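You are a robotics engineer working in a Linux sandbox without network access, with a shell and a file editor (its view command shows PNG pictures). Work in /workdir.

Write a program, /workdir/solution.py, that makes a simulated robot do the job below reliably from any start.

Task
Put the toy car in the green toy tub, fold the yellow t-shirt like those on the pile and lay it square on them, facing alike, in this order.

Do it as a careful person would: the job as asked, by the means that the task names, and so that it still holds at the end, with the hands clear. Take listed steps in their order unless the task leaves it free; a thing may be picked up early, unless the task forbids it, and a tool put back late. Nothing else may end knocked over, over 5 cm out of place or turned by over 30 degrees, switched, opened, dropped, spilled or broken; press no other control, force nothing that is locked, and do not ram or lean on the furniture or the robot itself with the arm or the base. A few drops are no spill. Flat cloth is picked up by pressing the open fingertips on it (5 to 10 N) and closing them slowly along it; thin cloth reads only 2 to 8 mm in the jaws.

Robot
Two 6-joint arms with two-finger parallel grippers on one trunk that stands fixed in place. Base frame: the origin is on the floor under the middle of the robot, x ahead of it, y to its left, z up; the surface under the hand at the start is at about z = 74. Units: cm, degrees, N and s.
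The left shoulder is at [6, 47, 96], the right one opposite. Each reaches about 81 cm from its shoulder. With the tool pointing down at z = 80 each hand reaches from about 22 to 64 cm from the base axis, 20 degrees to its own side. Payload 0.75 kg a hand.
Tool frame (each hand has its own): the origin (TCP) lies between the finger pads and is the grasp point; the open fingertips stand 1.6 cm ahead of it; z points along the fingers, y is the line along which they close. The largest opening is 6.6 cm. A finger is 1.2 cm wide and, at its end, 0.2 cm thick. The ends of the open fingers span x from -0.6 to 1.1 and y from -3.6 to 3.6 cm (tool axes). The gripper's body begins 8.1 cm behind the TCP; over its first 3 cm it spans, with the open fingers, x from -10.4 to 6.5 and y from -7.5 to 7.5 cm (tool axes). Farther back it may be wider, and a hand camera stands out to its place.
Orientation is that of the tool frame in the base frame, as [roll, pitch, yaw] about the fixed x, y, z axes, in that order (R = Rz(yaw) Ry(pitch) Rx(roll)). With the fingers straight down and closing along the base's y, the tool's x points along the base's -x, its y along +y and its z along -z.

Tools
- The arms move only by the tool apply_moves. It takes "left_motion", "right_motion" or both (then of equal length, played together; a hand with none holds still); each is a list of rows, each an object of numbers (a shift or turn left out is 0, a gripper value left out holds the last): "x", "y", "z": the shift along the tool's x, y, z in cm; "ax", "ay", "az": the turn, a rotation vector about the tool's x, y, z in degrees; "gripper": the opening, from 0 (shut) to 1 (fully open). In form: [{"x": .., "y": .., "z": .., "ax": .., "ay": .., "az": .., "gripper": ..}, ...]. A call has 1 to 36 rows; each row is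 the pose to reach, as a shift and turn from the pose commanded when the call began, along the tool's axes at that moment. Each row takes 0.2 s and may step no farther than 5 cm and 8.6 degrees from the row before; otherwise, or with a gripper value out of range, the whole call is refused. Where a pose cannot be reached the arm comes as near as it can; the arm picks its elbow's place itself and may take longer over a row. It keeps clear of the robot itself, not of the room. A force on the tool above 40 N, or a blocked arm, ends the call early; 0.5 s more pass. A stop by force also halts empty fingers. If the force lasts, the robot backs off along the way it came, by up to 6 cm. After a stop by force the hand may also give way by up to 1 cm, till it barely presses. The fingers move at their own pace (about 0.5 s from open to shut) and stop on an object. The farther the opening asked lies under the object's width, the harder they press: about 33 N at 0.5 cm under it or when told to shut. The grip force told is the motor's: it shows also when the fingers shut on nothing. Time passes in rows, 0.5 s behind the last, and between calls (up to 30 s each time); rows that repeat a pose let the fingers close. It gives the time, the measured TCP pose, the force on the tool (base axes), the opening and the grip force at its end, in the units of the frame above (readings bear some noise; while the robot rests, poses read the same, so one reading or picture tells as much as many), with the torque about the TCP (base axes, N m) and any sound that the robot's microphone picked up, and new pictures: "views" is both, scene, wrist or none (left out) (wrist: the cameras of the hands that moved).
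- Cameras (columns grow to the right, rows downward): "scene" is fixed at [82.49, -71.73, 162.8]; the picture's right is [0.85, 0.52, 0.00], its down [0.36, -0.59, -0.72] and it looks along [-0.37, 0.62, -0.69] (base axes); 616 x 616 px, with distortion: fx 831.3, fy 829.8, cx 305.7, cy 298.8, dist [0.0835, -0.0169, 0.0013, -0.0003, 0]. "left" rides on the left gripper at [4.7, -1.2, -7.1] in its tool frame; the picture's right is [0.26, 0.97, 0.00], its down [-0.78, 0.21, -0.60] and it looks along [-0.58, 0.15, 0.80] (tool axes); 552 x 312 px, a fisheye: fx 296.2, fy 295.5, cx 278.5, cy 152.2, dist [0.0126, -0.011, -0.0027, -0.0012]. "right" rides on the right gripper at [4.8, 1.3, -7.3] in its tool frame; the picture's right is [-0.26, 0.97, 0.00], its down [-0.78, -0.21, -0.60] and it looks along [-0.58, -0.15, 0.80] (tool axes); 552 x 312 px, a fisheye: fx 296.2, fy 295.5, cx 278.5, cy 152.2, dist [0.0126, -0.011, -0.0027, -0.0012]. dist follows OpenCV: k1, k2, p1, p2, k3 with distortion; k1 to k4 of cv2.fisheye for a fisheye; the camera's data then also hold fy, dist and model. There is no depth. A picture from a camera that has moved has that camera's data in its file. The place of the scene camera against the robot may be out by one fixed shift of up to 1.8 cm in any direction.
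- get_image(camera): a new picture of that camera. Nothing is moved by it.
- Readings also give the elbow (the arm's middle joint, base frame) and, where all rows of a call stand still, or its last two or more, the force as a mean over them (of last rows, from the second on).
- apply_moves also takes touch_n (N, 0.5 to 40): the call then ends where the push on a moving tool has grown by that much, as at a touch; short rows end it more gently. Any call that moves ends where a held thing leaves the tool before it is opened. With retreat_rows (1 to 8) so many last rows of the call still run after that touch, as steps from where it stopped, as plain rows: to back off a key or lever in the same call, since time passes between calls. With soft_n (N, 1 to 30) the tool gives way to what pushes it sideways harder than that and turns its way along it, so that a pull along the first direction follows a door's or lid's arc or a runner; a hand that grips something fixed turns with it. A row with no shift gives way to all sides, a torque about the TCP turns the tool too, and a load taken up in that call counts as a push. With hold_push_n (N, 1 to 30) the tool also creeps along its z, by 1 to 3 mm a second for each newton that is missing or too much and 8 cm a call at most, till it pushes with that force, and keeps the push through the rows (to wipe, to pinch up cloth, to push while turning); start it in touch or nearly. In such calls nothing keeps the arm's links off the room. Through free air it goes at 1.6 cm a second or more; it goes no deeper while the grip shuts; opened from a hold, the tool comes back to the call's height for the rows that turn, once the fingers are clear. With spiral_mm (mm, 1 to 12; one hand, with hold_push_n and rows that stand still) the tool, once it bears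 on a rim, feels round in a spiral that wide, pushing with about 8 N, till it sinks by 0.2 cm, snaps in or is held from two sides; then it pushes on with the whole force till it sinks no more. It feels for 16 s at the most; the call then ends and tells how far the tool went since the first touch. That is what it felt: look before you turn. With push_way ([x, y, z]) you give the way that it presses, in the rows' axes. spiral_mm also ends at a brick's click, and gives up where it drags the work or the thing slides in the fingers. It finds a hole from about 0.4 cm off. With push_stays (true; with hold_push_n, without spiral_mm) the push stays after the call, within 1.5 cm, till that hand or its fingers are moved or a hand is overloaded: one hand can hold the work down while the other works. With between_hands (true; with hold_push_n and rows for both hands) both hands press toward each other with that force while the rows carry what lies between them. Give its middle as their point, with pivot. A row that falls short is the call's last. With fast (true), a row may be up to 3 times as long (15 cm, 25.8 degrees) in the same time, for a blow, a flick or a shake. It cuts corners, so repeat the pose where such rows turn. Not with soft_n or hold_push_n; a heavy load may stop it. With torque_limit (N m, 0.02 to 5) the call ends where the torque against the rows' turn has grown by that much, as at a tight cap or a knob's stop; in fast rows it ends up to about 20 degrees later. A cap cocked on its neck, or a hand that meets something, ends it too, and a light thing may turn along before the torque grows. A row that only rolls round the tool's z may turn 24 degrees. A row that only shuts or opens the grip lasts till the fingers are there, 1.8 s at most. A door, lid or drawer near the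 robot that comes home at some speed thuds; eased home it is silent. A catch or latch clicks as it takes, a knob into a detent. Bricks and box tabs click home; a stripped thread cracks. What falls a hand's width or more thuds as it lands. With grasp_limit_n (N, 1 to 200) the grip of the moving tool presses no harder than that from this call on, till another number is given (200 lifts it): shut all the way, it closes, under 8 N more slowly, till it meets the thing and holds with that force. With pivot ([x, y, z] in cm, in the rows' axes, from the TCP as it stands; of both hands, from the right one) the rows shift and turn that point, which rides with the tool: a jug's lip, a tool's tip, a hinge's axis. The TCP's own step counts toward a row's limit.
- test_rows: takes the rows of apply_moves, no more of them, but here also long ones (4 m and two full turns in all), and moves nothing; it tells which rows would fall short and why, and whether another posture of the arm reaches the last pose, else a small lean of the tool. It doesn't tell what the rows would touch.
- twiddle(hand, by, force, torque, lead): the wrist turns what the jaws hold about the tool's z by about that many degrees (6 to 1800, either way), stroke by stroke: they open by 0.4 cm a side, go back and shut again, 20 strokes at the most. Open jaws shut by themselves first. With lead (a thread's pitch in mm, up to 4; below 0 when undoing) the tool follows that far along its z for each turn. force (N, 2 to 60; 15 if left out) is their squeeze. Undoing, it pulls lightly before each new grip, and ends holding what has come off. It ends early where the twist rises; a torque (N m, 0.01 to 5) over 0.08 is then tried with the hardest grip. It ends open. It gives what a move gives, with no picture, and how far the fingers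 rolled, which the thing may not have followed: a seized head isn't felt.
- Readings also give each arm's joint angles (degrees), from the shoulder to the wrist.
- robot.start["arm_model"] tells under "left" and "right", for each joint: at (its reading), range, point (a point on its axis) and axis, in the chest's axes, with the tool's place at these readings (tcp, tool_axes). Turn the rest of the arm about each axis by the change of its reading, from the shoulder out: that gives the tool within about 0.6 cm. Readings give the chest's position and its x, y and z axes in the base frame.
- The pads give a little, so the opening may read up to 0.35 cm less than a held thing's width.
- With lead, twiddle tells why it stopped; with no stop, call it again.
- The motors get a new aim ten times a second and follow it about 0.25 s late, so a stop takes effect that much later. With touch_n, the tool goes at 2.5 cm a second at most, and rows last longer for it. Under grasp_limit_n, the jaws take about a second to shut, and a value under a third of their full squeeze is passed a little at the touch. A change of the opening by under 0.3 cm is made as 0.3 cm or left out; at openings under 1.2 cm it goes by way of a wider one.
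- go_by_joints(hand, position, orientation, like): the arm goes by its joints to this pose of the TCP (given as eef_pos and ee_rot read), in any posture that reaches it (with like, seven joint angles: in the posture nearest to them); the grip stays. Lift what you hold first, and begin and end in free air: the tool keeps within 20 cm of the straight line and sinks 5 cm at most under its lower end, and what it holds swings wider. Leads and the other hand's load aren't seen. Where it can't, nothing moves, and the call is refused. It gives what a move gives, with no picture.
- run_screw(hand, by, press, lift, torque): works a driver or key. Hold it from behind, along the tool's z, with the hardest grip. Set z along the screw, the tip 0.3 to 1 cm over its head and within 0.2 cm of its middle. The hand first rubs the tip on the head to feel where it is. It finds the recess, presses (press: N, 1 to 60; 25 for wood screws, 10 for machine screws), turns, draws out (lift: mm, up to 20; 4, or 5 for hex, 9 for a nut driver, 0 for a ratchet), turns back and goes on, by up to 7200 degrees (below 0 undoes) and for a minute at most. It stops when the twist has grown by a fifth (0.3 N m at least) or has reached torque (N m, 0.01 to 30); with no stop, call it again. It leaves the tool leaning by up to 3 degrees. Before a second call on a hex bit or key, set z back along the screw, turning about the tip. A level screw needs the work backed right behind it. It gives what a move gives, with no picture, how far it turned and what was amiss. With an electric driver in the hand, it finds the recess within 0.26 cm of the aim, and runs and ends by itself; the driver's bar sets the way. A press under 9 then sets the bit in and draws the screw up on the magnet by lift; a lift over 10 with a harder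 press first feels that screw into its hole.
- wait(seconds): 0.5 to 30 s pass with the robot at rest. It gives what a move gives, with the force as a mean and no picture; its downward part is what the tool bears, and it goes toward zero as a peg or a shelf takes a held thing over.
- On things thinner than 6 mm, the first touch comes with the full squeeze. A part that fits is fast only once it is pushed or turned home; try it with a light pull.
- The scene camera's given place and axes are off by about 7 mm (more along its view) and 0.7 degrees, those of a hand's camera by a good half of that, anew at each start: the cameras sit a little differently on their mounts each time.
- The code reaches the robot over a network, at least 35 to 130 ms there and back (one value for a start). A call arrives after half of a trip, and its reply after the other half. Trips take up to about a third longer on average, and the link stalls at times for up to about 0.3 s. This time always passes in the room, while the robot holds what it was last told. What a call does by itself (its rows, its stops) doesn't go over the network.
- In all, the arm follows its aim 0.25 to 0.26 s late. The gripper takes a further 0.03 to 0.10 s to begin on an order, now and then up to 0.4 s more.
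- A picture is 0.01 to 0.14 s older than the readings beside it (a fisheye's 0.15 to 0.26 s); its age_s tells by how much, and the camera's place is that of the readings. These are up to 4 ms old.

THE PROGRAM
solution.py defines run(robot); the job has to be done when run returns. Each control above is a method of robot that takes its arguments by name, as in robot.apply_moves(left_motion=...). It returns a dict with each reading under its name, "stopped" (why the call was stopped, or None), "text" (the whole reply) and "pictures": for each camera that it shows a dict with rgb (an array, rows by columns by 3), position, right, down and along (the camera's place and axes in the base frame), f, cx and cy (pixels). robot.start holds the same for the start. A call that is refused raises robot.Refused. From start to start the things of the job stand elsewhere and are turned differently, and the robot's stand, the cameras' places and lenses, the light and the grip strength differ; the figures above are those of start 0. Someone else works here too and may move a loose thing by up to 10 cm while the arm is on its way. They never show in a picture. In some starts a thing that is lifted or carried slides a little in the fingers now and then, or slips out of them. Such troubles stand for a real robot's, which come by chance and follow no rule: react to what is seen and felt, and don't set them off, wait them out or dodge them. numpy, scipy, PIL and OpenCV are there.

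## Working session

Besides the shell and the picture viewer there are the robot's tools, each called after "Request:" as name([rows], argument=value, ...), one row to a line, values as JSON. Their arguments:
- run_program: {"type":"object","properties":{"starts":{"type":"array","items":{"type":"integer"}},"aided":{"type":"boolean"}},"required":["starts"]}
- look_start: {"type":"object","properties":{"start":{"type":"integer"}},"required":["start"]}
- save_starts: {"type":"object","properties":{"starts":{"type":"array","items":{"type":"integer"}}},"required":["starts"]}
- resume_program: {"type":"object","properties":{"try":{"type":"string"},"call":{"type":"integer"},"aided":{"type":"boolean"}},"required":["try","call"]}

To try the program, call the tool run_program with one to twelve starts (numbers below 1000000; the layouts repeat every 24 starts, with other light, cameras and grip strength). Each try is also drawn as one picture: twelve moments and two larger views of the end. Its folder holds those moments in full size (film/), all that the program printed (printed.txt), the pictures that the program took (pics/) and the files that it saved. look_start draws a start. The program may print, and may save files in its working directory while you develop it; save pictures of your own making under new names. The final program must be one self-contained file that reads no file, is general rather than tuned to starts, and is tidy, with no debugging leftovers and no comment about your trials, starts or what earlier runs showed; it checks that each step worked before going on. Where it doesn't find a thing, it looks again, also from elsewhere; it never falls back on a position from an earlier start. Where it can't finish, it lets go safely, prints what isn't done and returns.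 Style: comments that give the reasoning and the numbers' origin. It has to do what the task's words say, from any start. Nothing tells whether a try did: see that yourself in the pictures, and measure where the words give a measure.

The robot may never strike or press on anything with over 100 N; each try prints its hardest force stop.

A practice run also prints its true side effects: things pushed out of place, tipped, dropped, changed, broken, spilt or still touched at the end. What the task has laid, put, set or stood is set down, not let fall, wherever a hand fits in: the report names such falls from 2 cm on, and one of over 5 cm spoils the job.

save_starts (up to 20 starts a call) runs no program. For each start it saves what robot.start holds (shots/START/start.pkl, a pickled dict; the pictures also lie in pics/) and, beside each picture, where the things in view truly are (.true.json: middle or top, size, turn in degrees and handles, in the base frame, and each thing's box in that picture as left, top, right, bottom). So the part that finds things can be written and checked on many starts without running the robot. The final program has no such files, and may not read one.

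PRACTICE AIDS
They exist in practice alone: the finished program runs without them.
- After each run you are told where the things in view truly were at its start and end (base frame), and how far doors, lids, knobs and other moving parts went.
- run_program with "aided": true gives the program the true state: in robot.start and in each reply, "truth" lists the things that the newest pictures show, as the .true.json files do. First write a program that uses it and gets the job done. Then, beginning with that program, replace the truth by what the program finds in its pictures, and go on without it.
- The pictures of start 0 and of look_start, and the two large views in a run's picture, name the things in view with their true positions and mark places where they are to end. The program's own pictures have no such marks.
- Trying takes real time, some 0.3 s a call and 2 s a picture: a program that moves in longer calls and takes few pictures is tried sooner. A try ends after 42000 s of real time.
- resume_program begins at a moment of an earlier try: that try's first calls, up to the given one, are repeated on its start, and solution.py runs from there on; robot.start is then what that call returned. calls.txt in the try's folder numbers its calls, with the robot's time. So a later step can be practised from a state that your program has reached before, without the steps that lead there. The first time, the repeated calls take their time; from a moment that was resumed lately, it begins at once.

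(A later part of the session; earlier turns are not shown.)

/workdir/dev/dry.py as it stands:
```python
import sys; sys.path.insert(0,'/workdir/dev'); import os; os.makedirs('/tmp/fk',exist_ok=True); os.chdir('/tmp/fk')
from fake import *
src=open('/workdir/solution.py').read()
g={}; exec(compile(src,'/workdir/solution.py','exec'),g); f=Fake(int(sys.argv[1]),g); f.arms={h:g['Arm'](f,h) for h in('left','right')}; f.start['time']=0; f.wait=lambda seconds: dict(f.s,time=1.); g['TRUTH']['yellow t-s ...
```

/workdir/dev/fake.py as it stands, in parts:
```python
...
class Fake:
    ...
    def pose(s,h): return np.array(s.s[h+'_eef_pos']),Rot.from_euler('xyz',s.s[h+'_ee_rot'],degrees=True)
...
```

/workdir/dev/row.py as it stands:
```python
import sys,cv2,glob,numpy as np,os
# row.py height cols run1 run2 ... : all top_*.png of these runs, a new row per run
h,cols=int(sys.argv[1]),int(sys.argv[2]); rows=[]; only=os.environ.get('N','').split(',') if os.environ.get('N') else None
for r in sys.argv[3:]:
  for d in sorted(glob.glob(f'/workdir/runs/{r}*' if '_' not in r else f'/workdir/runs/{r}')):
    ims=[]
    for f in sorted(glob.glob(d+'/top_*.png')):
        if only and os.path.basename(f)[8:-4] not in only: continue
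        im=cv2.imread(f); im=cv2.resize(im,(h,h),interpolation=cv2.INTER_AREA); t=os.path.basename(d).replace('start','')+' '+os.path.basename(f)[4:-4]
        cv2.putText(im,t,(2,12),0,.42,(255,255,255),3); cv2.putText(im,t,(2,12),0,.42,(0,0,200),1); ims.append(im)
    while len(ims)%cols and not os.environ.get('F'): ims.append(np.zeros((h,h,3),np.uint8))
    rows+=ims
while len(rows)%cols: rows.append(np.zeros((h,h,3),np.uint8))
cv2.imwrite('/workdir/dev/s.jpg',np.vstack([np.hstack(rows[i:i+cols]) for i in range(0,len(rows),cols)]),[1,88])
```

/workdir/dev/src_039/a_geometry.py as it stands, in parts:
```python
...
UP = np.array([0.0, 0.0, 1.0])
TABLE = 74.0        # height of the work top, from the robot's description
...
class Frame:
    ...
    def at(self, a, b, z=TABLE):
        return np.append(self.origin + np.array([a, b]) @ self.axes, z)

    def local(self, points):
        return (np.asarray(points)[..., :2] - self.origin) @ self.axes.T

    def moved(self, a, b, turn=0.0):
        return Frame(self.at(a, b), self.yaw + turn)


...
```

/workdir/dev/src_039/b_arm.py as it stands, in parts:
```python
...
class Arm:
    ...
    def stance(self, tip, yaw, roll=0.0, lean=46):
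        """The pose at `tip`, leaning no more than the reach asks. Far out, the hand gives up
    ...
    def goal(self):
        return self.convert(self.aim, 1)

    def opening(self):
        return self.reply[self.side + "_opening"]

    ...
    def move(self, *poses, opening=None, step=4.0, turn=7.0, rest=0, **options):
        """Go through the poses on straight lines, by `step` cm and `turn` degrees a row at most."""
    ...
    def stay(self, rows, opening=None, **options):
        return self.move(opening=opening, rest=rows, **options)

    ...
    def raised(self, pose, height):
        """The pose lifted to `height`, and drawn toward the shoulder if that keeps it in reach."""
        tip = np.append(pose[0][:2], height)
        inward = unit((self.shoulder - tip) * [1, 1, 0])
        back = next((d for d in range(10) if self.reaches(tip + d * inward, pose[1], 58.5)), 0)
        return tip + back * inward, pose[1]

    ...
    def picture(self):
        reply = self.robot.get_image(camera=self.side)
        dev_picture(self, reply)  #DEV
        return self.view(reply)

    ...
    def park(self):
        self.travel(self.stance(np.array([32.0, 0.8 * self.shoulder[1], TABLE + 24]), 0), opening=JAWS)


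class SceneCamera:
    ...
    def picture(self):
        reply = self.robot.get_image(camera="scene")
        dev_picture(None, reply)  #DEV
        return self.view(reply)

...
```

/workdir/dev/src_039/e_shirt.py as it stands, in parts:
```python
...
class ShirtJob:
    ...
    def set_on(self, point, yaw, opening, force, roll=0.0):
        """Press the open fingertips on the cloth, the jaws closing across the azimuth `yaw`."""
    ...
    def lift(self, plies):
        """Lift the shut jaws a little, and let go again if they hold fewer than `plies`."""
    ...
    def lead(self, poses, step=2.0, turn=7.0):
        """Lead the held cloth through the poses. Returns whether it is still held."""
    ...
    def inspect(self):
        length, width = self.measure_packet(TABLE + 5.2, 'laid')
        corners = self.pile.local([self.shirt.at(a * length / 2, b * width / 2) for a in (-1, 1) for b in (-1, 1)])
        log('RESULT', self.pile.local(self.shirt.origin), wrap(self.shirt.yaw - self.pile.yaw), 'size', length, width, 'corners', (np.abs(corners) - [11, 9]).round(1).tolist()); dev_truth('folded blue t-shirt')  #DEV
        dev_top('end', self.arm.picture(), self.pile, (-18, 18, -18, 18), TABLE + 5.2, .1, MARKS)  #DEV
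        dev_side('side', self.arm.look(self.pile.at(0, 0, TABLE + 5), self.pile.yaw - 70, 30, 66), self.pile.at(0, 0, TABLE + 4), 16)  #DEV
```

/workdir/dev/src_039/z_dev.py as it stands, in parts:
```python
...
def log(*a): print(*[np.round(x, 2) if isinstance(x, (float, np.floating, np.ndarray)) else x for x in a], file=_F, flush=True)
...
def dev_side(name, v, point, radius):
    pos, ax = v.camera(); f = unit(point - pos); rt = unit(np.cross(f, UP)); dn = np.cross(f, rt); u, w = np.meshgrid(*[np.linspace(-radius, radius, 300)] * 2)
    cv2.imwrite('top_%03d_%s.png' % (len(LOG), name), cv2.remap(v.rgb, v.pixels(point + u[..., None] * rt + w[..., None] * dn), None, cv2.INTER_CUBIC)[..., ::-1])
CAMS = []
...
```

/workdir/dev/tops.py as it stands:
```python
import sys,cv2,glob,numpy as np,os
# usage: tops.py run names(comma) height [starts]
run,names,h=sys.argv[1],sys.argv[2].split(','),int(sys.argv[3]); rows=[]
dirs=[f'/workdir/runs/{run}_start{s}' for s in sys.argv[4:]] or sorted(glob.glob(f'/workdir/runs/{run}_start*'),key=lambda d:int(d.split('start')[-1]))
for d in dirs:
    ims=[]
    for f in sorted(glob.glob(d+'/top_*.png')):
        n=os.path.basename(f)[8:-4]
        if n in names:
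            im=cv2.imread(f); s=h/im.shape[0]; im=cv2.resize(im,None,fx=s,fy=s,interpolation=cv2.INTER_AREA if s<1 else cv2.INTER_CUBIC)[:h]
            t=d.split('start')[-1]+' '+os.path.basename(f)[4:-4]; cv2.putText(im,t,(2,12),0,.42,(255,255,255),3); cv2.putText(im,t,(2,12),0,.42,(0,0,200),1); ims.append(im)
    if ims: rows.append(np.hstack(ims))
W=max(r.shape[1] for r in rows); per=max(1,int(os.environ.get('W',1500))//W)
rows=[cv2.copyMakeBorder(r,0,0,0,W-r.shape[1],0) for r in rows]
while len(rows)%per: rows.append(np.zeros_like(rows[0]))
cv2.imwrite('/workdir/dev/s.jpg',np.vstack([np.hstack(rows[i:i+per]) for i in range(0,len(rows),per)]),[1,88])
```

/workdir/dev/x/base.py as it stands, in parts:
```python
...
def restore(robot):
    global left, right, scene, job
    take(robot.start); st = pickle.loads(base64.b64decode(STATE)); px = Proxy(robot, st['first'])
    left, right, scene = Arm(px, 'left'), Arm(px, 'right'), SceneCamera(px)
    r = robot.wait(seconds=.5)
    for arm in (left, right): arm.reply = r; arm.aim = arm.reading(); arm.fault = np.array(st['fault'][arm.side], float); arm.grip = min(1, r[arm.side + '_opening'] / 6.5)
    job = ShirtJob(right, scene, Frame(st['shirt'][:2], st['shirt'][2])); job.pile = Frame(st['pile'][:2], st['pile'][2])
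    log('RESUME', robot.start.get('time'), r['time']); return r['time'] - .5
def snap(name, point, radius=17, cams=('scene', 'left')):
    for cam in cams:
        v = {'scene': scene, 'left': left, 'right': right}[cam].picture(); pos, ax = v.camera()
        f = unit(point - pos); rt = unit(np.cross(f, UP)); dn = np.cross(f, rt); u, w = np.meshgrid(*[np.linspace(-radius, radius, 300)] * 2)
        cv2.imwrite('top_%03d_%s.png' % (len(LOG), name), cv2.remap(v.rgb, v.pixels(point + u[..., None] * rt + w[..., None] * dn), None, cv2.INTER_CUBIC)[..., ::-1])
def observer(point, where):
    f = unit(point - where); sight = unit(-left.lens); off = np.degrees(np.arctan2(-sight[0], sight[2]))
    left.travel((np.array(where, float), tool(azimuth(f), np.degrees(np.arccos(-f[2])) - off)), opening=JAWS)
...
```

```bash
cd /workdir && cat > dev/sum.py <<'E'
import sys,glob,re,ast
keys=sys.argv[2].split(',')
for d in sorted(glob.glob(f'/workdir/runs/{sys.argv[1]}_start*'),key=lambda d:int(d.split('start')[-1])):
    L=open(d+'/log.txt').read().split('\n'); g=lambda k:[l[len(k):].strip() for l in L if l.startswith(k)]
    P=ast.literal_eval(g('PARAMS')[0]) if g('PARAMS') else {}; tz=re.findall(r"TRUTH yellow.*'top_z': ([\d.]+)",'\n'.join(L))
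    pk=[re.search(r'size (\S+) (\S+)',l).groups() for l in g('PACKET')]
    print('%3s'%d.split('start')[-1],' '.join('%s=%g'%(k,round(P[k],1)) for k in keys if k in P),'| p',' '.join(l.split()[-2] for l in g('PINCH')),'| slid',*g('SLID'),'| pk',*(pk[0] if pk else ()),'n%d'%len(pk),
          '|',re.sub(r'\s+',' ',' '.join(g('RESULT'))).replace('corners ','').replace('size','s').replace(', ',','),'top',*tz[-1:],'REACH'*any('REACH' in l for l in L),*g('NOT DONE'))
E
python3 dev/sum.py 039 ha,ht,hd,hb,hh,D,ga,gd,z3,ze,back; W=1500 python3 dev/tops.py 039 packet,end 250
```

```text
  0 ha=2.4 ht=5 hd=4.6 hb=0 hh=9.3 D=25 ga=12.7 gd=2 z3=10 ze=8.5 back=1.5 | p 0.3 0.35 0.35 0.3 0.62 0.54 | slid 0.25 | pk 22.67 17.51 n3 | [ 0.44 -0.03] 7.0 s 21.44 19.29 [[-2.0,1.9],[0.4,-0.8],[1.3,-0.7],[-1.1,1.8]] top 82.3 
  1 ha=1.8 ht=0 hd=5.1 hb=-0.8 hh=9.4 D=25 ga=11.3 gd=2.6 z3=11 ze=8.5 back=2.2 | p 0.34 0.34 0.34 0.36 0.48 0.66 | slid -0.5 | pk 22.36 18.04 n3 | [-0.65 0.13] 2.5 s 21.15 20.33 [[-0.2,1.5],[0.7,0.8],[-0.6,0.6],[-1.5,1.7]] top 82.9 
  2 ha=1.9 ht=5 hd=4.8 hb=-0.8 hh=8.3 D=23 ga=12.5 gd=2.6 z3=11 ze=8.5 back=1.5 | p 0.32 0.32 0.3 0.35 0.38 0.78 | slid 0.16 | pk 23.14 17.94 n3 | [ 0.59 -0.04] -1.5 s 21.58 18.65 [[-0.6,0.1],[-1.1,0.6],[0.1,0.6],[0.6,-0.0]] top 84.1 
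  3 ha=1.8 ht=5 hd=5.1 hb=-0.8 hh=8.1 D=23 ga=12.1 gd=2 z3=10 ze=7.5 back=2.2 | p 0.35 0.52 0.29 0.32 0.58 0.78 | slid -1.06 | pk 22.5 17.98 n3 | [ 0.25 -0.87] -1.5 s 22.23 19.68 [[0.1,1.4],[-0.4,0.3],[0.1,2.0],[0.6,-0.3]] top 81.5 REACH
  5 ha=2.1 ht=0 hd=4.6 hb=-0.8 hh=9.2 D=23 ga=12.5 gd=2.6 z3=11 ze=8.5 back=2.2 | p 0.37 0.35 0.31 0.33 0.51 0.88 | slid -1.47 | pk 21.39 18.27 n4 | [ 1.12 -0.82] -7.0 s 21.7 19.22 [[-0.2,0.0],[-2.5,1.0],[-0.3,2.7],[2.1,-1.6]] top 83.6 
  6 ha=1.9 ht=0 hd=5 hb=0 hh=7.1 D=25 ga=12.4 gd=2 z3=11 ze=8.5 back=1.5 | p 0.33 0.33 0.29 0.33 0.62 0.75 | slid -0.76 | pk 22.37 18.69 n3 | [ 0.5 -0.88] -2.0 s 21.24 19.91 [[-0.5,1.5],[-1.2,0.4],[-0.2,2.2],[0.5,-0.3]] top 82.6 
  7 ha=2 ht=5 hd=4.4 hb=-0.8 hh=9.5 D=25 ga=11.8 gd=2 z3=11 ze=7.5 back=2.2 | p 0.36 0.29 0.34 0.58 0.49 0.52 | slid -1.44 | pk 22.12 18.37 n3 | [0.32 0.11] 2.0 s 21.11 19.38 [[-1.1,0.9],[-0.4,0.4],[0.2,0.2],[-0.5,1.2]] top 82.4 
 11 ha=2.3 ht=5 hd=5 hb=-0.8 hh=9 D=23 ga=11.7 gd=2.6 z3=10 ze=7.5 back=2.2 | p 0.33 0.33 0.31 0.34 0.72 0.61 | slid -1.27 | pk 21.93 17.75 n3 | [0.15 0.51] -1.0 s 20.86 18.61 [[-0.6,-0.4],[-0.9,1.0],[-0.6,-0.0],[-0.3,0.6]] top 82.1 
 12 ha=1.6 ht=0 hd=5 hb=0 hh=6.9 D=23 ga=12.4 gd=2 z3=11 ze=8.5 back=1.5 | p 0.33 0.16 0.25 0.23 0.29 0.33 0.33 0.42 0.79 | slid -0.04 | pk 23.27 18.23 n3 | [-0.51 0.33] 7.5 s 21.39 19.14 [[-1.1,1.6],[1.4,-0.6],[0.3,-1.2],[-2.2,2.2]] top 83.4 
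 17 ha=1.6 ht=5 hd=5 hb=-0.8 hh=8.8 D=23 ga=11.7 gd=2 z3=10 ze=8.5 back=1.5 | p 0.32 0.35 0.32 0.26 0.32 0.61 0.77 | slid 0.18 | pk 23.22 17.41 n3 | [ 0.1 -0.42] -2.0 s 21.87 19.1 [[0.2,0.6],[-0.5,0.5],[-0.3,1.3],[0.4,-0.3]] top 83.1 
 21 ha=1.8 ht=0 hd=4.2 hb=-0.8 hh=7.1 D=23 ga=12.2 gd=2.6 z3=10 ze=7.5 back=2.2 | p 0.33 0.33 0.27 0.62 | slid -3.4 | pk 22.93 32.19 n4 |  top 78.8  the right hand doesn't reach [ 27. -19.  77.]
 22 ha=1.6 ht=5 hd=4.4 hb=-0.8 hh=6.9 D=25 ga=11.8 gd=2.6 z3=10 ze=8.5 back=1.5 | p 0.28 0.36 0.2 0.28 0.32 0.64 0.68 | slid -0.15 | pk 22.58 17.49 n4 | [ 0.58 -1.12] 2.0 s 20.99 18.89 [[-1.4,1.9],[-0.8,-1.0],[0.4,1.2],[-0.3,-0.3]] top 82.2 
```

View /workdir/dev/s.jpg

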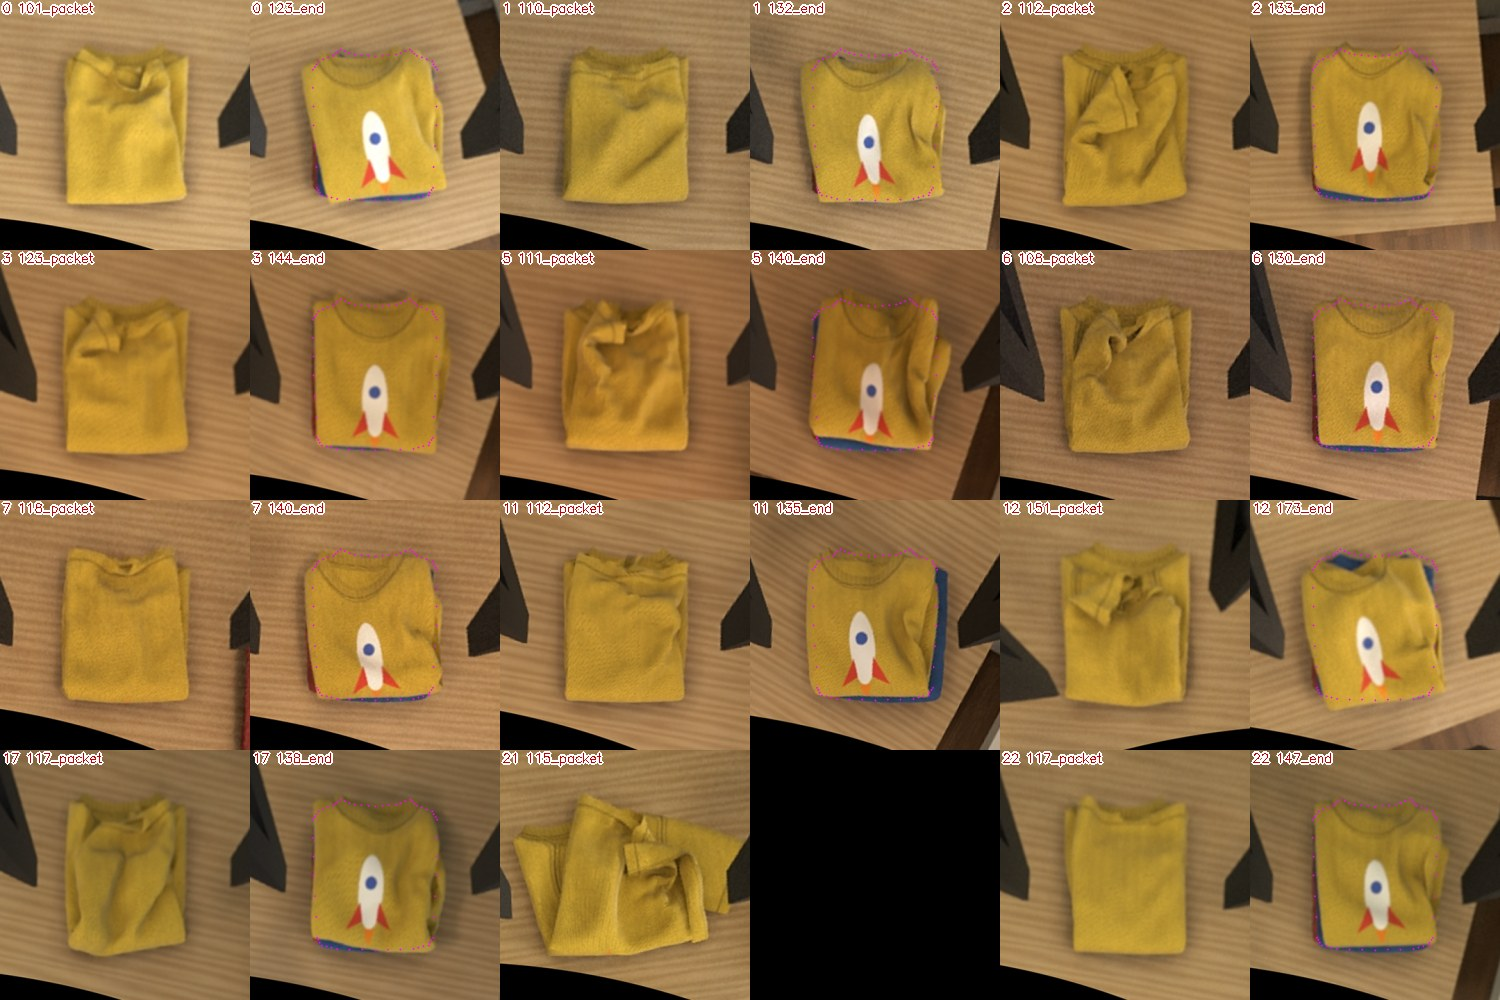

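```bash
cd /workdir && grep -v TRUTH runs/039_start21/log.txt | sed -n '/^PILE/,/^STRIP/p' | grep -v "set_on\|let_go\|look<" | cut -c1-150 | head -40; for s in 0 1 5 7 11 22; do echo == $s; grep -E "scoop|END|page_turn" runs/039_start$s/log.txt | sed -n '3,20p' | cut -c1-118 | sed 's/  */ /g'; done; W=1500 python3 dev/tops.py 039 side-1,side1,strip 200 21 12 22 17
```

```text
PILE [ 41.61 -54.46] 19.52 1.0 [0.64 0.18]
TRACK [ 24.87 -16.24] 6.37 0.64
PROFILE -1 [nan, 16.7, 16.7, 16.6, 16.6, 16.6, nan, nan, nan, nan]
45 pinch<turn_corner r 76.3 [ 30.7 -29.9  73.5] err [0.3 0.5 0.8] F [-2.0, -0.6, 9.8] op 0.72 3.2  
46 lift<pinch r 78.1 [ 30.5 -29.8  75.7] err [0.1 0.2 0.2] F [4.0, 1.8, -6.3] op 0.33 32.1  
PINCH 0.33 32.1
47 lead<turn_corner r 81.1 [ 28.8 -20.8  75.8] err [ 0.2 -0.2  0.5] F [-3.6, -8.9, 2.9] op 0.33 31.9  
TRACK [ 23.95 -18.45] 8.33 0.83
PROFILE -1 [nan, 7.6, 8.9, 10.6, 12.1, nan, 10.2, nan, nan, nan]
DRAG needed 3.92 room 14.91
55 slide<draw_near r 95.5 [ 45.8 -26.1  73.5] err [0.2 1.4 0.9] F [6.1, 6.3, 7.8] op 6.59 0.0  
short [ 0.01 -0.94  0.41]
56 slide<draw_near r 96.7 [ 45.8 -27.   73.5] err [0.3 1.5 0.9] F [7.7, 7.5, 7.9] op 6.59 0.0  
57 slide<draw_near r 98.5 [ 45.8 -25.3  81.7] err [-0.7 -0.6 -1.2] F [-0.9, -2.3, -5.0] op 6.6 0.1  
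TRACK [ 23.35 -22.29] 8.4 0.64
DRAG needed -0.45 room 11.22
TRACK [ 23.36 -22.29] 8.46 0.6
PROFILE 1 [nan, 16.6, 16.6, 16.6, 16.6, 16.6, 21.4, nan, 24.8, 21.5]
65 pinch<turn_corner r 117.7 [26.5 -7.5 73.6] err [0.6 0.3 0.8] F [-0.1, -2.3, 10.0] op 0.45 9.6  
66 lift<pinch r 118.9 [26.4 -7.5 75.8] err [ 0.2 -0.4 -0.7] F [5.6, 8.8, -5.7] op 0.45 9.8  
67 lift<pinch r 119.7 [26.4 -7.5 75.8] err [ 0.1 -0.4 -0.7] F [5.7, 9.5, -5.3] op 0.55 1.8  
68 lift<pinch r 120.9 [26.4 -7.5 75.8] err [ 0.  -0.5 -0.7] F [4.9, 5.5, 0.4] op 0.33 32.8  
PINCH 0.33 32.8
69 lead<turn_corner r 124.1 [ 29.8 -18.9  77.2] err [0.2 0.5 0.3] F [2.9, 2.4, 2.7] op 0.31 33.1  
TRACK [ 23.23 -21.47] 7.49 0.63
PROFILE 1 [8.1, 8.3, 8.5, 8.9, 10.4, 12.8, 20.2, 22.6, 20.7, 16.9]
TRACK [ 23.03 -21.48] 7.68 0.6
SLEEVE [26.62 19.  ] 17.68 1.0
ALONG 0.8 66.43
79 pinch<turn_sleeve r 145.9 [50.5  2.5 74.3] err [-0.1  0.6  0.8] F [-9.0, -8.7, 9.0] op 0.38 9.1  
80 lift<pinch r 147.1 [50.3  2.6 76.5] err [-0.4  0.1 -1.4] F [14.2, 15.5, -4.3] op 0.36 9.2  
81 lift<pinch r 148.5 [50.3  2.6 76.5] err [-0.6 -0.1 -1.4] F [-4.2, -4.2, -0.6] op 0.57 0.6  
82 lift<pinch r 149.7 [50.3  2.6 76.5] err [-0.5 -0.1 -1.3] F [2.4, 3.9, 0.1] op 0.27 33.0  
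PINCH 0.27 33.0
83 lead<turn_sleeve r 155.3 [ 58.2 -22.6  78.7] err [-0.1  0.7 -0.2] F [3.6, 0.3, 0.5] op 0.23 32.9  
TRACK [ 22.53 -21.19] 6.59 0.53
PROFILE 1 [7.8, 8.0, 8.4, 8.7, 8.6, 8.8, 8.7, 8.5, 8.2, 7.9]
STRIP [ 23.42 -18.4 ] -8.76 neck 42.54 width [15.3, 16.6, 17.8, 19.5, 21.2, 22.8, 27.6, 30.4, 33.1, 33.0]
PILE [ 41.63 -54.46] 19.56 1.0 [0.62 0.16]
PACKET [ 56.42 -23.22] -11.62 size 22.93 32.19
== 0
112 set_on<scoop r 211.3 [ 57.1 -36.4 76.4] err [ 0.4 -0.1 -0.4] F [-7.7, -3.8, 8.2] op 6.51 0.1 
113 scoop<page_turn r 212.6 [ 57.2 -36.5 76. ] err [ 0.4 -0. -0. ] F [12.2, 5.5, -1.8] op 6.53 0.0 
114 scoop<page_turn r 214.2 [ 56.1 -39.6 76.1] err [ 0.1 2. -0. ] F [13.0, 12.6, -0.6] op 6.59 0.1 
115 scoop<page_turn r 215.8 [ 56.1 -39.6 76.1] err [ 0.1 0.3 -0.1] F [7.9, 3.7, -1.4] op 0.54 33.2 
116 lift<scoop r 216.8 [ 56.1 -39.6 77.3] err [-0. 0.3 -0.9] F [14.3, 6.7, -7.4] op 0.54 32.9 
117 lead<page_turn r 224.6 [ 46.8 -75.1 83.1] err [ 0.5 0.9 -0.3] F [-8.3, 12.8, 2.7] op 0.51 33.1 
118 lead<page_turn r 225.6 [ 47.3 -73.7 82.1] err [ 0.2 0.2 -0.7] F [4.6, -8.4, -2.1] op 0.51 32.9 
END off [ 1.65 -5.63] 6.76 0.51
119 page_turn<run r 226.9 [ 47.7 -72.7 83.4] err [-0.1 0.4 -1.3] F [1.9, -2.6, -5.1] op 4.02 0.5 
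120 page_turn<run r 228.9 [ 46.3 -76.5 89.4] err [ 0.3 0.8 -1.6] F [0.6, 2.0, -4.0] op 4.02 0.1 
== 1
121 set_on<scoop r 238.3 [ 45.2 -28.3 77.2] err [-0.2 0.1 -0.7] F [-9.2, -7.6, 8.7] op 6.52 0.1 
122 scoop<page_turn r 239.8 [ 45.2 -28.4 76.6] err [-0.2 0.1 -0. ] F [2.1, 2.7, -1.9] op 6.57 0.0 
123 scoop<page_turn r 241.6 [ 45.7 -32.1 76.6] err [-0.4 0.9 -0.1] F [6.1, 9.1, -3.8] op 6.59 0.0 
124 scoop<page_turn r 243.2 [ 45.7 -32.1 76.6] err [-0.2 0.2 -0.1] F [5.3, 4.2, 0.3] op 0.66 27.2 
125 lift<scoop r 244.2 [ 45.7 -32.2 78. ] err [-0.3 0.3 -0.4] F [7.2, 6.5, -5.7] op 0.66 27.4 
126 lead<page_turn r 252.0 [ 52.9 -65.7 82.8] err [ 0. 0.5 -0.1] F [-4.0, 3.8, 2.3] op 0.64 26.9 
127 lead<page_turn r 252.8 [ 52.7 -64.7 82.4] err [-0.1 0.4 -0.2] F [-5.4, 4.1, 2.6] op 0.64 27.2 
END off [ 0.08 -4.47] 7.27 0.64
128 page_turn<run r 254.2 [ 52.4 -63.6 83.5] err [-0.4 0.2 -1.2] F [13.8, -11.3, -4.8] op 3.95 0.1 
129 page_turn<run r 256.1 [ 51.2 -66.7 89.4] err [-0.2 0.6 -1.6] F [-0.3, 0.8, -4.1] op 3.95 0.1 
== 5
130 set_on<scoop r 265.7 [ 42.2 -33.4 77.2] err [-0.3 0.4 -0.5] F [-7.1, -5.6, 9.2] op 6.49 0.0 
131 scoop<page_turn r 267.1 [ 42.3 -33.5 76.8] err [-0.3 0.4 -0.1] F [0.3, 0.9, -4.3] op 6.58 0.1 
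132 scoop<page_turn r 268.9 [ 43.5 -37.1 76.8] err [-0.3 0.9 -0.1] F [3.2, 6.3, -4.8] op 6.58 0.1 
133 scoop<page_turn r 270.6 [ 43.5 -37.1 76.8] err [-0.3 0.6 -0.1] F [4.8, 4.1, -0.3] op 0.88 17.9 
134 lift<scoop r 271.6 [ 43.5 -37.1 78.2] err [-0.2 0.7 -0.3] F [5.0, 5.0, -7.1] op 0.88 17.8 
135 lead<page_turn r 279.4 [ 52.9 -68.4 80.7] err [-0.3 0.7 -0.2] F [-11.9, 7.1, 1.7] op 0.77 15.4 
END off [ 1.35 -4.38] 7.24 0.77
136 page_turn<run r 280.8 [ 52.5 -67. 81.4] err [-0.6 0.6 -1.5] F [14.9, -10.3, -4.7] op 3.98 0.6 
137 page_turn<run r 282.5 [ 51.1 -69.5 87.4] err [-0.2 0.9 -1.5] F [16.3, -10.9, -2.1] op 3.98 0.1 
== 7
129 set_on<scoop r 256.2 [ 54.3 -27.1 76.7] err [ 0.4 0.4 -0.8] F [-10.6, -8.7, 8.7] op 6.52 0.0 
130 scoop<page_turn r 257.6 [ 54.3 -27.3 75.9] err [ 0.4 0.5 -0. ] F [14.1, 10.4, -0.9] op 6.55 0.1 
131 scoop<page_turn r 259.2 [ 54.3 -30.5 75.9] err [-0.2 2.5 -0. ] F [10.2, 13.6, 0.2] op 6.59 0.1 
132 scoop<page_turn r 260.8 [ 54.3 -30.5 75.9] err [ 0.3 0.4 -0. ] F [1.5, 0.0, -0.4] op 0.52 32.5 
133 lift<scoop r 261.7 [ 54.3 -30.6 77.3] err [-0. 0.3 -1. ] F [14.2, 10.3, -7.3] op 0.52 32.7 
134 lead<page_turn r 269.6 [ 57.6 -67.3 82.6] err [ 0.2 1.3 -0.5] F [-16.1, 10.8, 1.4] op 0.49 33.2 
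135 lead<page_turn r 270.5 [ 57.7 -65.2 82.9] err [ 0.1 0.8 -0.5] F [-15.6, 11.5, 2.0] op 0.49 32.5 
END off [ 0.79 -4.89] 6.85 0.49
136 page_turn<run r 271.9 [ 57.6 -63.8 83.7] err [-0. 0.6 -1.6] F [18.1, -12.0, -3.4] op 4.0 0.1 
137 page_turn<run r 273.8 [ 55.7 -67.1 89.7] err [ 0.1 0.9 -2.1] F [-0.4, 1.6, -5.3] op 4.0 0.1 
== 11
123 set_on<scoop r 241.8 [ 33.6 -47.4 77.5] err [ 0.1 0.1 -0.5] F [-3.1, -2.6, 8.9] op 6.53 0.1 
124 scoop<page_turn r 243.2 [ 33.6 -47.4 77.1] err [0.1 0.2 0.3] F [2.3, 0.6, -7.8] op 6.57 0.1 
125 scoop<page_turn r 245.0 [ 35.3 -50.8 77.1] err [0.2 0.6 0.4] F [3.2, 4.1, -6.9] op 6.57 0.0 
126 scoop<page_turn r 251.1 [ 35.3 -50.8 77.1] err [0.2 0.5 0.4] F [1.6, 3.0, 0.2] op 0.75 5.8 
127 lift<scoop r 252.1 [ 35.3 -50.8 79. ] err [0.3 0.6 0.3] F [3.7, 2.6, -7.5] op 0.75 5.6 
128 lift<scoop r 253.1 [ 35.3 -50.8 79. ] err [0.2 0.6 0.3] F [3.0, 2.8, -5.7] op 0.61 23.5 
129 lift<scoop r 254.1 [ 35.3 -50.8 79. ] err [0.2 0.6 0.3] F [3.1, 2.5, -5.9] op 0.61 23.2 
130 lead<page_turn r 262.0 [ 51.3 -77.2 81.4] err [ 0.1 0.7 -0.7] F [11.5, -6.3, -0.8] op 0.6 23.2 
END off [ 0.92 -4.32] 6.7 0.6
131 page_turn<run r 263.4 [ 50.5 -75.8 81.6] err [-0.4 0.5 -1.3] F [15.1, -11.6, -3.4] op 4.0 0.0 
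132 page_turn<run r 265.4 [ 50. -77.6 87.6] err [-0.1 1.1 -1.6] F [2.4, -0.4, -4.6] op 4.0 0.0 
== 22
136 set_on<scoop r 265.5 [ 41.6 -38.1 77.7] err [ 0.3 -0.2 -0.3] F [-7.0, -5.3, 9.1] op 6.56 0.1 
137 scoop<page_turn r 266.9 [ 41.6 -38.1 77.4] err [ 0.2 -0.2 -0.1] F [2.0, 1.9, -6.7] op 6.6 0.0 
138 scoop<page_turn r 268.7 [ 42.6 -41.7 77.4] err [ 0.2 0.2 -0. ] F [6.5, 4.3, -7.5] op 6.6 0.1 
139 scoop<page_turn r 270.3 [ 42.6 -41.7 77.4] err [ 0.2 0.1 -0.1] F [6.2, 4.5, -0.9] op 0.68 32.9 
140 lift<scoop r 271.3 [ 42.6 -41.8 78.8] err [ 0.4 0.2 -0. ] F [5.9, 3.9, -7.5] op 0.68 33.5 
141 lead<page_turn r 279.1 [ 51.8 -74.3 81.7] err [ 0.1 0.5 -1.2] F [18.8, -13.7, -2.0] op 0.64 33.1 
142 lead<page_turn r 279.9 [ 51.6 -73.6 81.3] err [ 0.2 0.3 -0.9] F [16.8, -12.6, -1.7] op 0.64 33.3 
END off [ 0.8 -5.16] 6.58 0.64
143 page_turn<run r 281.3 [ 51.2 -72.1 81.7] err [-0.1 0.2 -1.1] F [16.4, -12.3, -3.1] op 4.04 0.0 
144 page_turn<run r 283.1 [ 49.7 -74.3 87.7] err [ 0.4 0.6 -1.2] F [15.0, -11.0, -1.8] op 4.04 0.2 
```

View /workdir/dev/s.jpg

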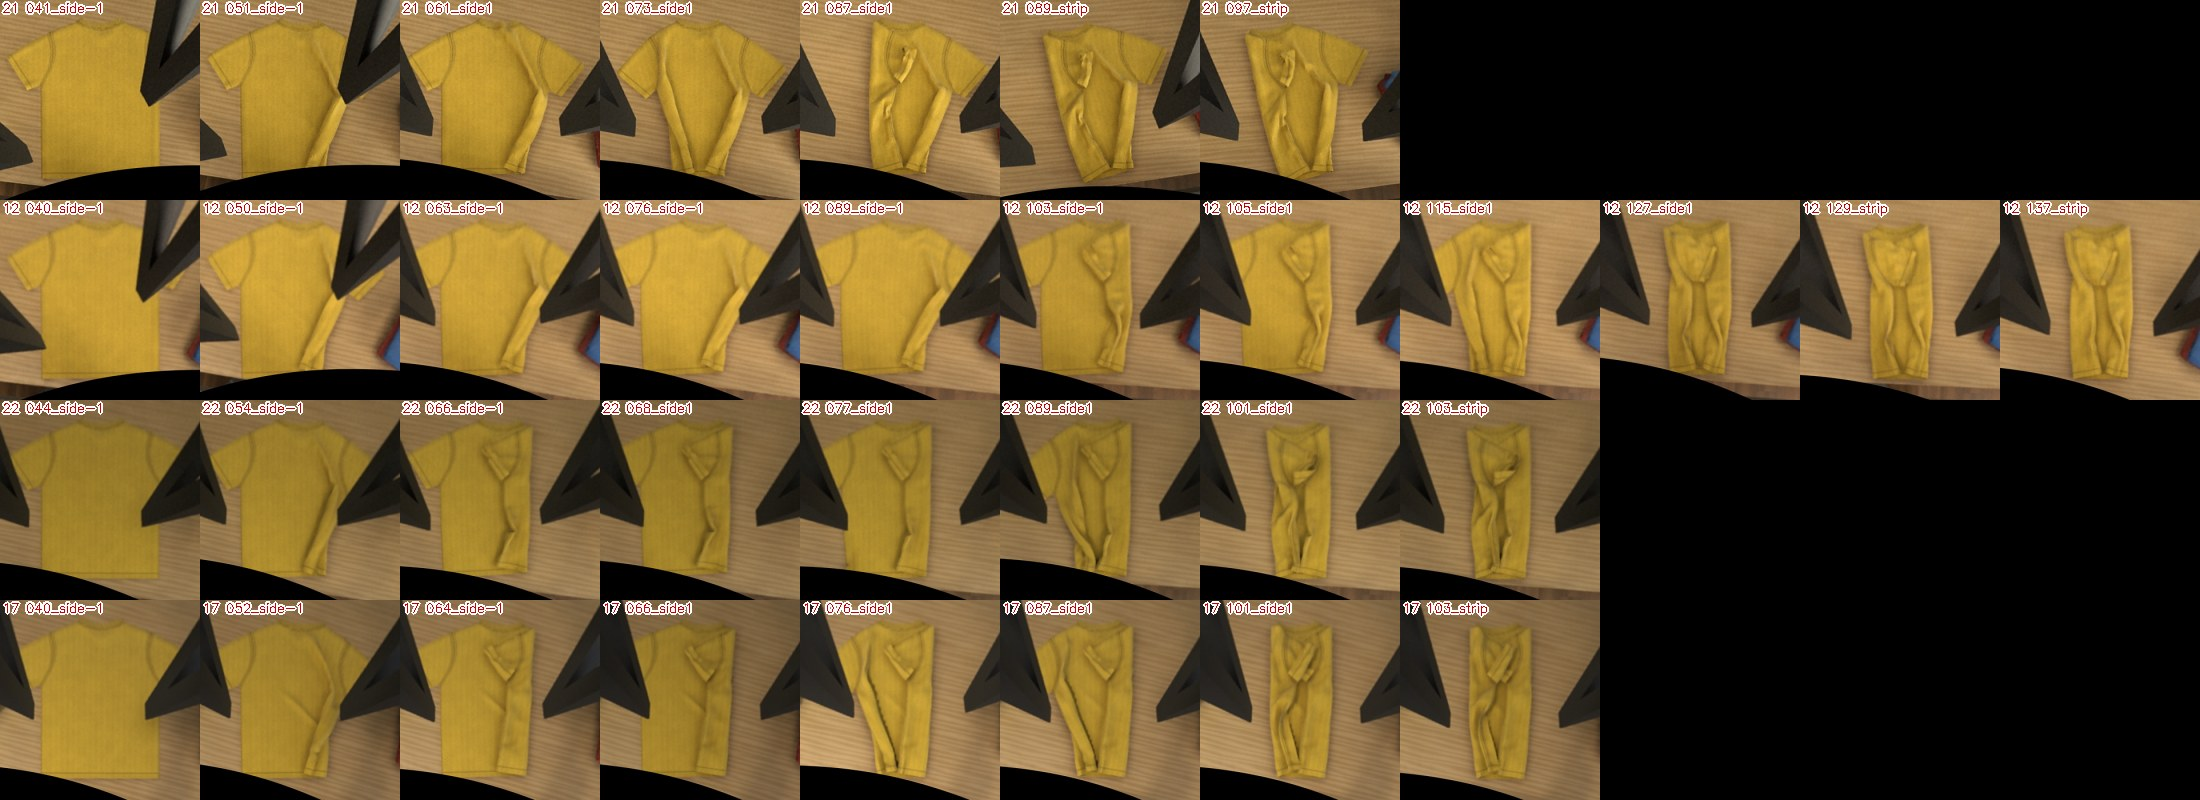

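```bash
cd /workdir
grep -n "measure_packet" runs/039_start1/log.txt | cut -c1-60; cat > dev/x/k2.py <<'E'

def run(robot):
    restore(robot); log('VARIANT', V); CAMS.append(scene); pile, packet, arm = job.pile, job.shirt, right; length, width = SIZE
    Q = dict(ga=11.3, tilt=50, gap=1.2, under=2.6, ow=6.6, far=None, back=2.2, ze=8.5, zb=7.5, z1=10, z2=11.5, z3=11, still=0, lift=.1, out=3, up=.5, r=55, keep=1.6); Q.update(V); along = Q['ga']
    observer(pile.at(0, 14, 78), np.array([27, -14, 92.]))
    def see(name, point):
        dev_side('own', arm.picture(), arm.pose()[0] + 3 * arm.pose()[1][:, 2], 9); snap(name, point, 13, ('left',))
    t = np.radians(Q['tilt']); h = Q['ow'] / 2 + .2; edge = packet.moved(along - length / 2, width / 2)
    job.set_on(edge.at(0, Q['gap'] - h * np.cos(t), TABLE + h * np.sin(t)), edge.yaw, Q['ow'], 3, -Q['tilt'])
    z0 = arm.pose()[0][2]; tip, axes = np.append(arm.goal()[0][:2], z0 + Q['lift']), arm.goal()[1]; low = -np.sign(axes[2, 1]) * axes[:, 1]
    arm.move((tip, axes), step=.4, rest=1); log('LOW', edge.local(arm.pose()[0] + h * low), arm.pose()[0][2] - z0)
    tip = tip - (Q['gap'] + Q['under']) * edge.left
    arm.move((tip, axes), step=.7); log('LOW', edge.local(arm.pose()[0] + h * low), arm.pose()[0][2] - z0)
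    see('slid', edge.at(0, -3, 76))
    if Q['still']:
        for w in np.linspace(Q['ow'], 0, 7)[1:]:
            arm.move((tip + low * (Q['ow'] - w) / 2 * Q['still'] + .4 * UP, axes), opening=w, grasp_limit_n=30)
    arm.stay(3, opening=0, grasp_limit_n=30)
    start = job.lift(4); log('AT', edge.local(start))
    see('grip', edge.at(0, -3, 76))
    a, b = pile.local(start); far = Q['far'] or Q['under'] - width / 2 - .8 - 2.1 * Q['still']
    marks = [(b, 4.5, -Q['tilt'] + 15), (b - 4, 8.5, 10), (b - 12, Q['z1'], 55), (6, Q['z2'], 55), (-1, Q['z3'], 55), (far, Q['ze'], Q['r']), (far + Q['back'], Q['zb'], Q['r'])]
    way = [arm.stance(pile.at(a + (along - 11.2 - a) * min(1, k / 3), b, TABLE + z), pile.yaw, roll, Q.get('lean', 8)) for k, (b, z, roll) in enumerate(marks)]
    job.lead(way[:4], step=1.5); see('mid', pile.at(0, 10, 80))
    job.lead(way[4:6], step=1.5); see('far', pile.at(0, -3, 80))
    job.lead(way[6:], step=1.5); see('back', pile.at(0, -3, 80))
    log('END off', pile.local(arm.pose()[0]), arm.pose()[0][2] - TABLE, arm.opening())
    tip, axes = arm.goal(); tip = tip + Q['keep'] * np.sign(axes[2, 1]) * axes[:, 1]
    arm.move((tip, axes), opening=4.0, step=1.2, rest=2); see('open', pile.at(0, -3, 80))
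    arm.move(*[arm.raised((tip - out * pile.left, axes), tip[2] + up) for out, up in ((Q['out'], Q['up']), (Q['out'] + 1, 6))], step=1.5)
    left.park(); job.shirt = pile; job.inspect()
E
python3 dev/xr.py 039 1 118 k2 "dict()"
```

```text
147:109 look<measure_packet r 215.7 [ 47.2 -24.7 104.4] err 
159:117 look<measure_packet r 231.8 [ 39.4 -31.8 108.1] err 
178:130 look<measure_packet r 258.7 [ 39.3 -57.1 110.8] err 
dry 38
[51.21, -60.03, 9.03] [46.81, -35.51, 8.53] [22.82, 17.87]
```

Request:
resume_program(try="039_start1", call=118, aided=true)

```text
start 1: the program ran to its end; ended at 274 s after 32 calls; force stops 0; side effects: none; picture: runs/040_start1/film.png
truly, at the start (base frame, cm): toy car middle [44.7, 14.8, 76.2], turned -85.0 degrees; toy tub top [65.0, 18.6, 74.4], turned -72.0 degrees; yellow t-shirt middle [57.1, -18.2, 74.2], its own corners (two of the hem, then the upper outer ends) [[36.2, -37.6, 74.2], [32.1, -4.5, 74.2], [65.4, 8.2, 74.3], [71.6, -41.9, 74.3]], the middle of its top edge [77.2, -15.8, 74.2], 100% lying open; green toy tub middle [65.0, 18.6, 76.2], turned -72.0 degrees
truly, at the end (base frame, cm): toy car middle [64.4, 18.1, 76.6], turned -70.0 degrees; toy tub top [64.6, 18.7, 74.4], turned -71.0 degrees; yellow t-shirt middle [51.0, -60.3, 79.7], its own corners (two of the hem, then the upper outer ends) [[60.0, -53.8, 78.5], [59.4, -62.5, 78.6], [54.4, -57.0, 78.8], [57.1, -57.8, 79.5]], the middle of its top edge [61.1, -57.7, 78.3], 28% lying open; folded blue t-shirt middle [52.0, -59.9, 77.1], turned -82.0 degrees; folded red t-shirt middle [53.2, -58.8, 75.0], turned -84.0 degrees; green toy tub middle [64.6, 18.7, 76.2], turned -71.0 degrees
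```

```bash
cd /workdir && grep -E "^(VAR|LOW|AT|PINCH|END|RES)|top_z" runs/040_start1/log.txt | sed "s/'centre.*'top_z/top_z/; s/, 'own.*//" | cut -c1-150; N=own,slid,grip,mid,far,back,open,end,side python3 dev/row.py 300 6 040
```

```text
RESUME 231.9 233.0
VARIANT {}
LOW [0.18 1.15] 0.03
LOW [-0.12 -1.72] -0.02
PINCH 0.71 27.0
AT [ 0.02 -4.64]
END off [ 0.46 -4.48] 7.71 0.64
  TRUTH yellow t-shirt {top_z': 82.7
RESULT [-0.37 -0.35] 2.0 size 21.11 20.91 corners [[-0.5, 2.2], [0.3, 0.7], [-0.5, 1.4], [-1.2, 1.5]]
```

View /workdir/dev/s.jpg

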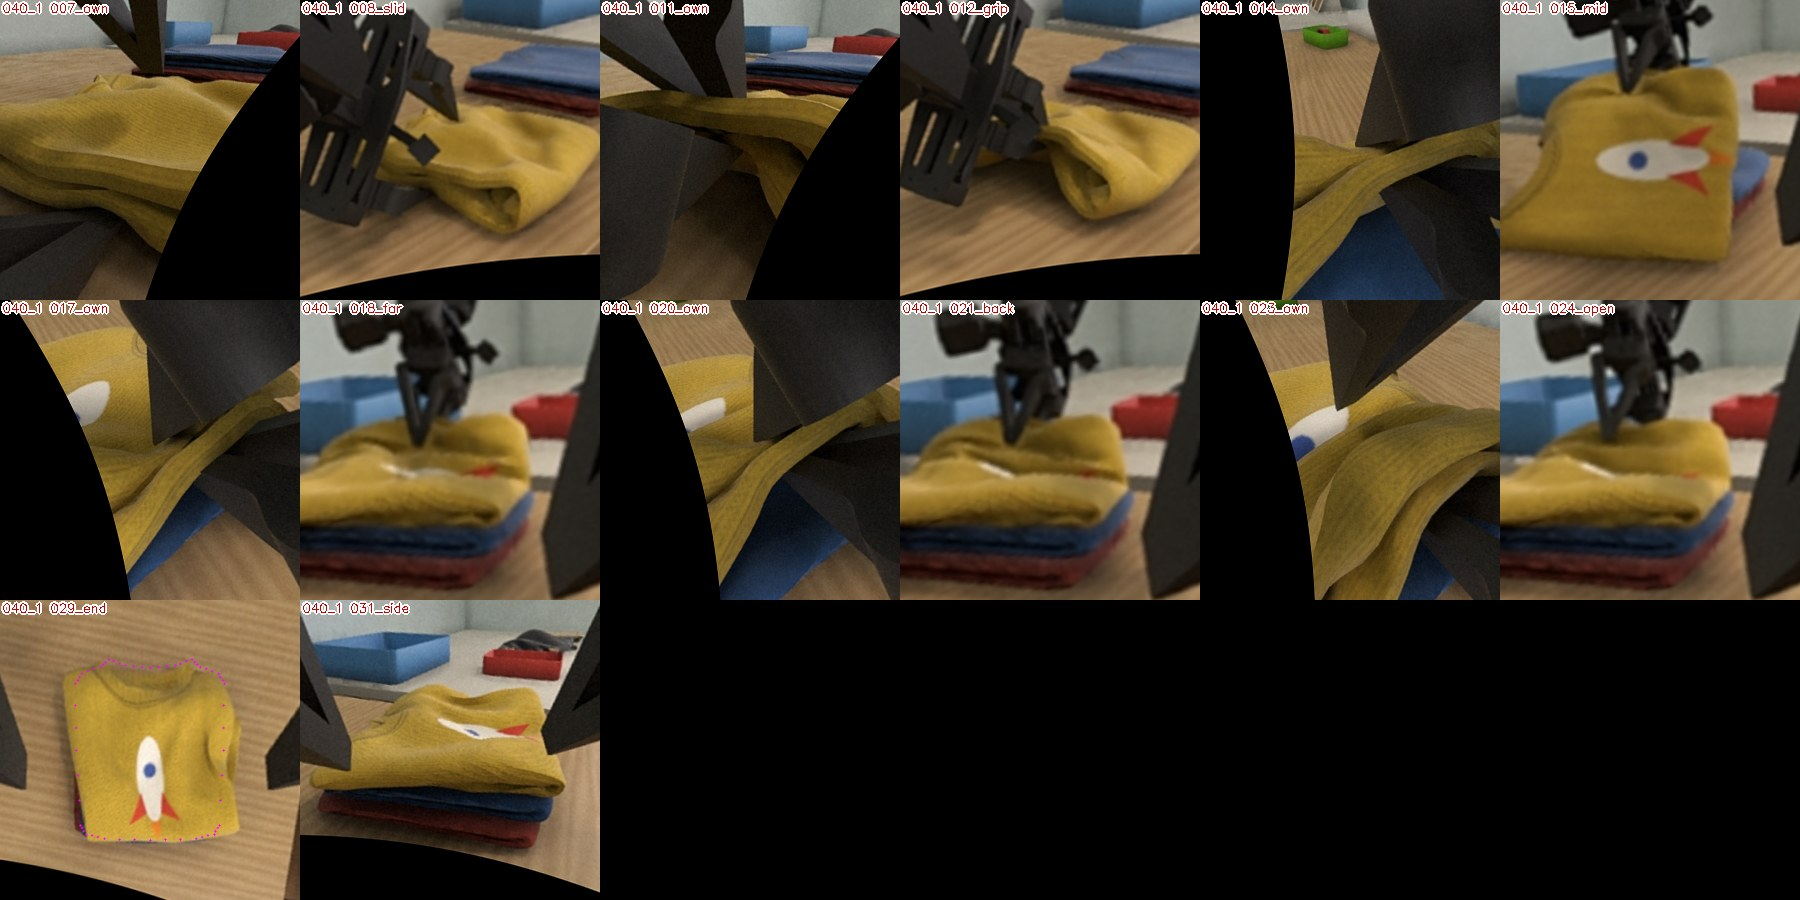

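```bash
cd /workdir && cat > dev/see.sh <<'E'
#!/bin/bash
cd /workdir; grep -hE "^(VAR|LOW|AT|PINCH|END|RES)|top_z|REACH|stopped" runs/$1_*/log.txt | sed "s/'centre.*'top_z/top_z/; s/, 'own.*//" | cut -c1-150
E
chmod +x dev/see.sh; python3 dev/xr.py 039 1 118 k2 "dict(tilt=60,still=1,under=3,lift=.25,far=-7.5)"
```

```text
dry 43
[51.21, -60.03, 9.03] [46.81, -35.51, 8.53] [22.82, 17.87]
```

Request:
resume_program(try="039_start1", call=118, aided=true)

```text
start 1: the program ran to its end; ended at 282 s after 38 calls; force stops 0; side effects: none; picture: runs/041_start1/film.png
truly, at the start (base frame, cm): toy car middle [44.7, 14.8, 76.2], turned -85.0 degrees; toy tub top [65.0, 18.6, 74.4], turned -72.0 degrees; yellow t-shirt middle [57.1, -18.2, 74.2], its own corners (two of the hem, then the upper outer ends) [[36.2, -37.6, 74.2], [32.1, -4.5, 74.2], [65.4, 8.2, 74.3], [71.6, -41.9, 74.3]], the middle of its top edge [77.2, -15.8, 74.2], 100% lying open; green toy tub middle [65.0, 18.6, 76.2], turned -72.0 degrees
truly, at the end (base frame, cm): toy car middle [64.4, 18.1, 76.6], turned -70.0 degrees; toy tub top [64.6, 18.7, 74.4], turned -71.0 degrees; yellow t-shirt middle [50.8, -60.3, 79.7], its own corners (two of the hem, then the upper outer ends) [[60.1, -53.3, 78.5], [59.1, -62.4, 78.6], [54.4, -57.3, 78.7], [57.2, -57.6, 79.5]], the middle of its top edge [60.9, -58.2, 78.3], 27% lying open; folded blue t-shirt middle [52.0, -59.9, 77.1], turned -82.0 degrees; folded red t-shirt middle [53.2, -58.8, 75.0], turned -84.0 degrees; green toy tub middle [64.6, 18.7, 76.2], turned -71.0 degrees
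```

```bash
cd /workdir && dev/see.sh 041; N=own,slid,grip,mid,far,back,open,end,side python3 dev/row.py 250 7 041
```

```text
RESUME 231.9 233.0
VARIANT {'tilt': 60, 'still': 1, 'under': 3, 'lift': 0.25, 'far': -7.5}
LOW [0.07 1.15] 0.03
LOW [-0.19 -2.25] -0.0
PINCH 0.78 18.9
AT [ 0.26 -3.39]
END off [ 0.35 -5.12] 7.64 0.71
  TRUTH yellow t-shirt {top_z': 82.7
RESULT [-0.73 -0.11] 1.0 size 21.41 20.5 corners [[0.2, 1.5], [0.6, 0.9], [-0.8, 1.2], [-1.2, 1.3]]
```

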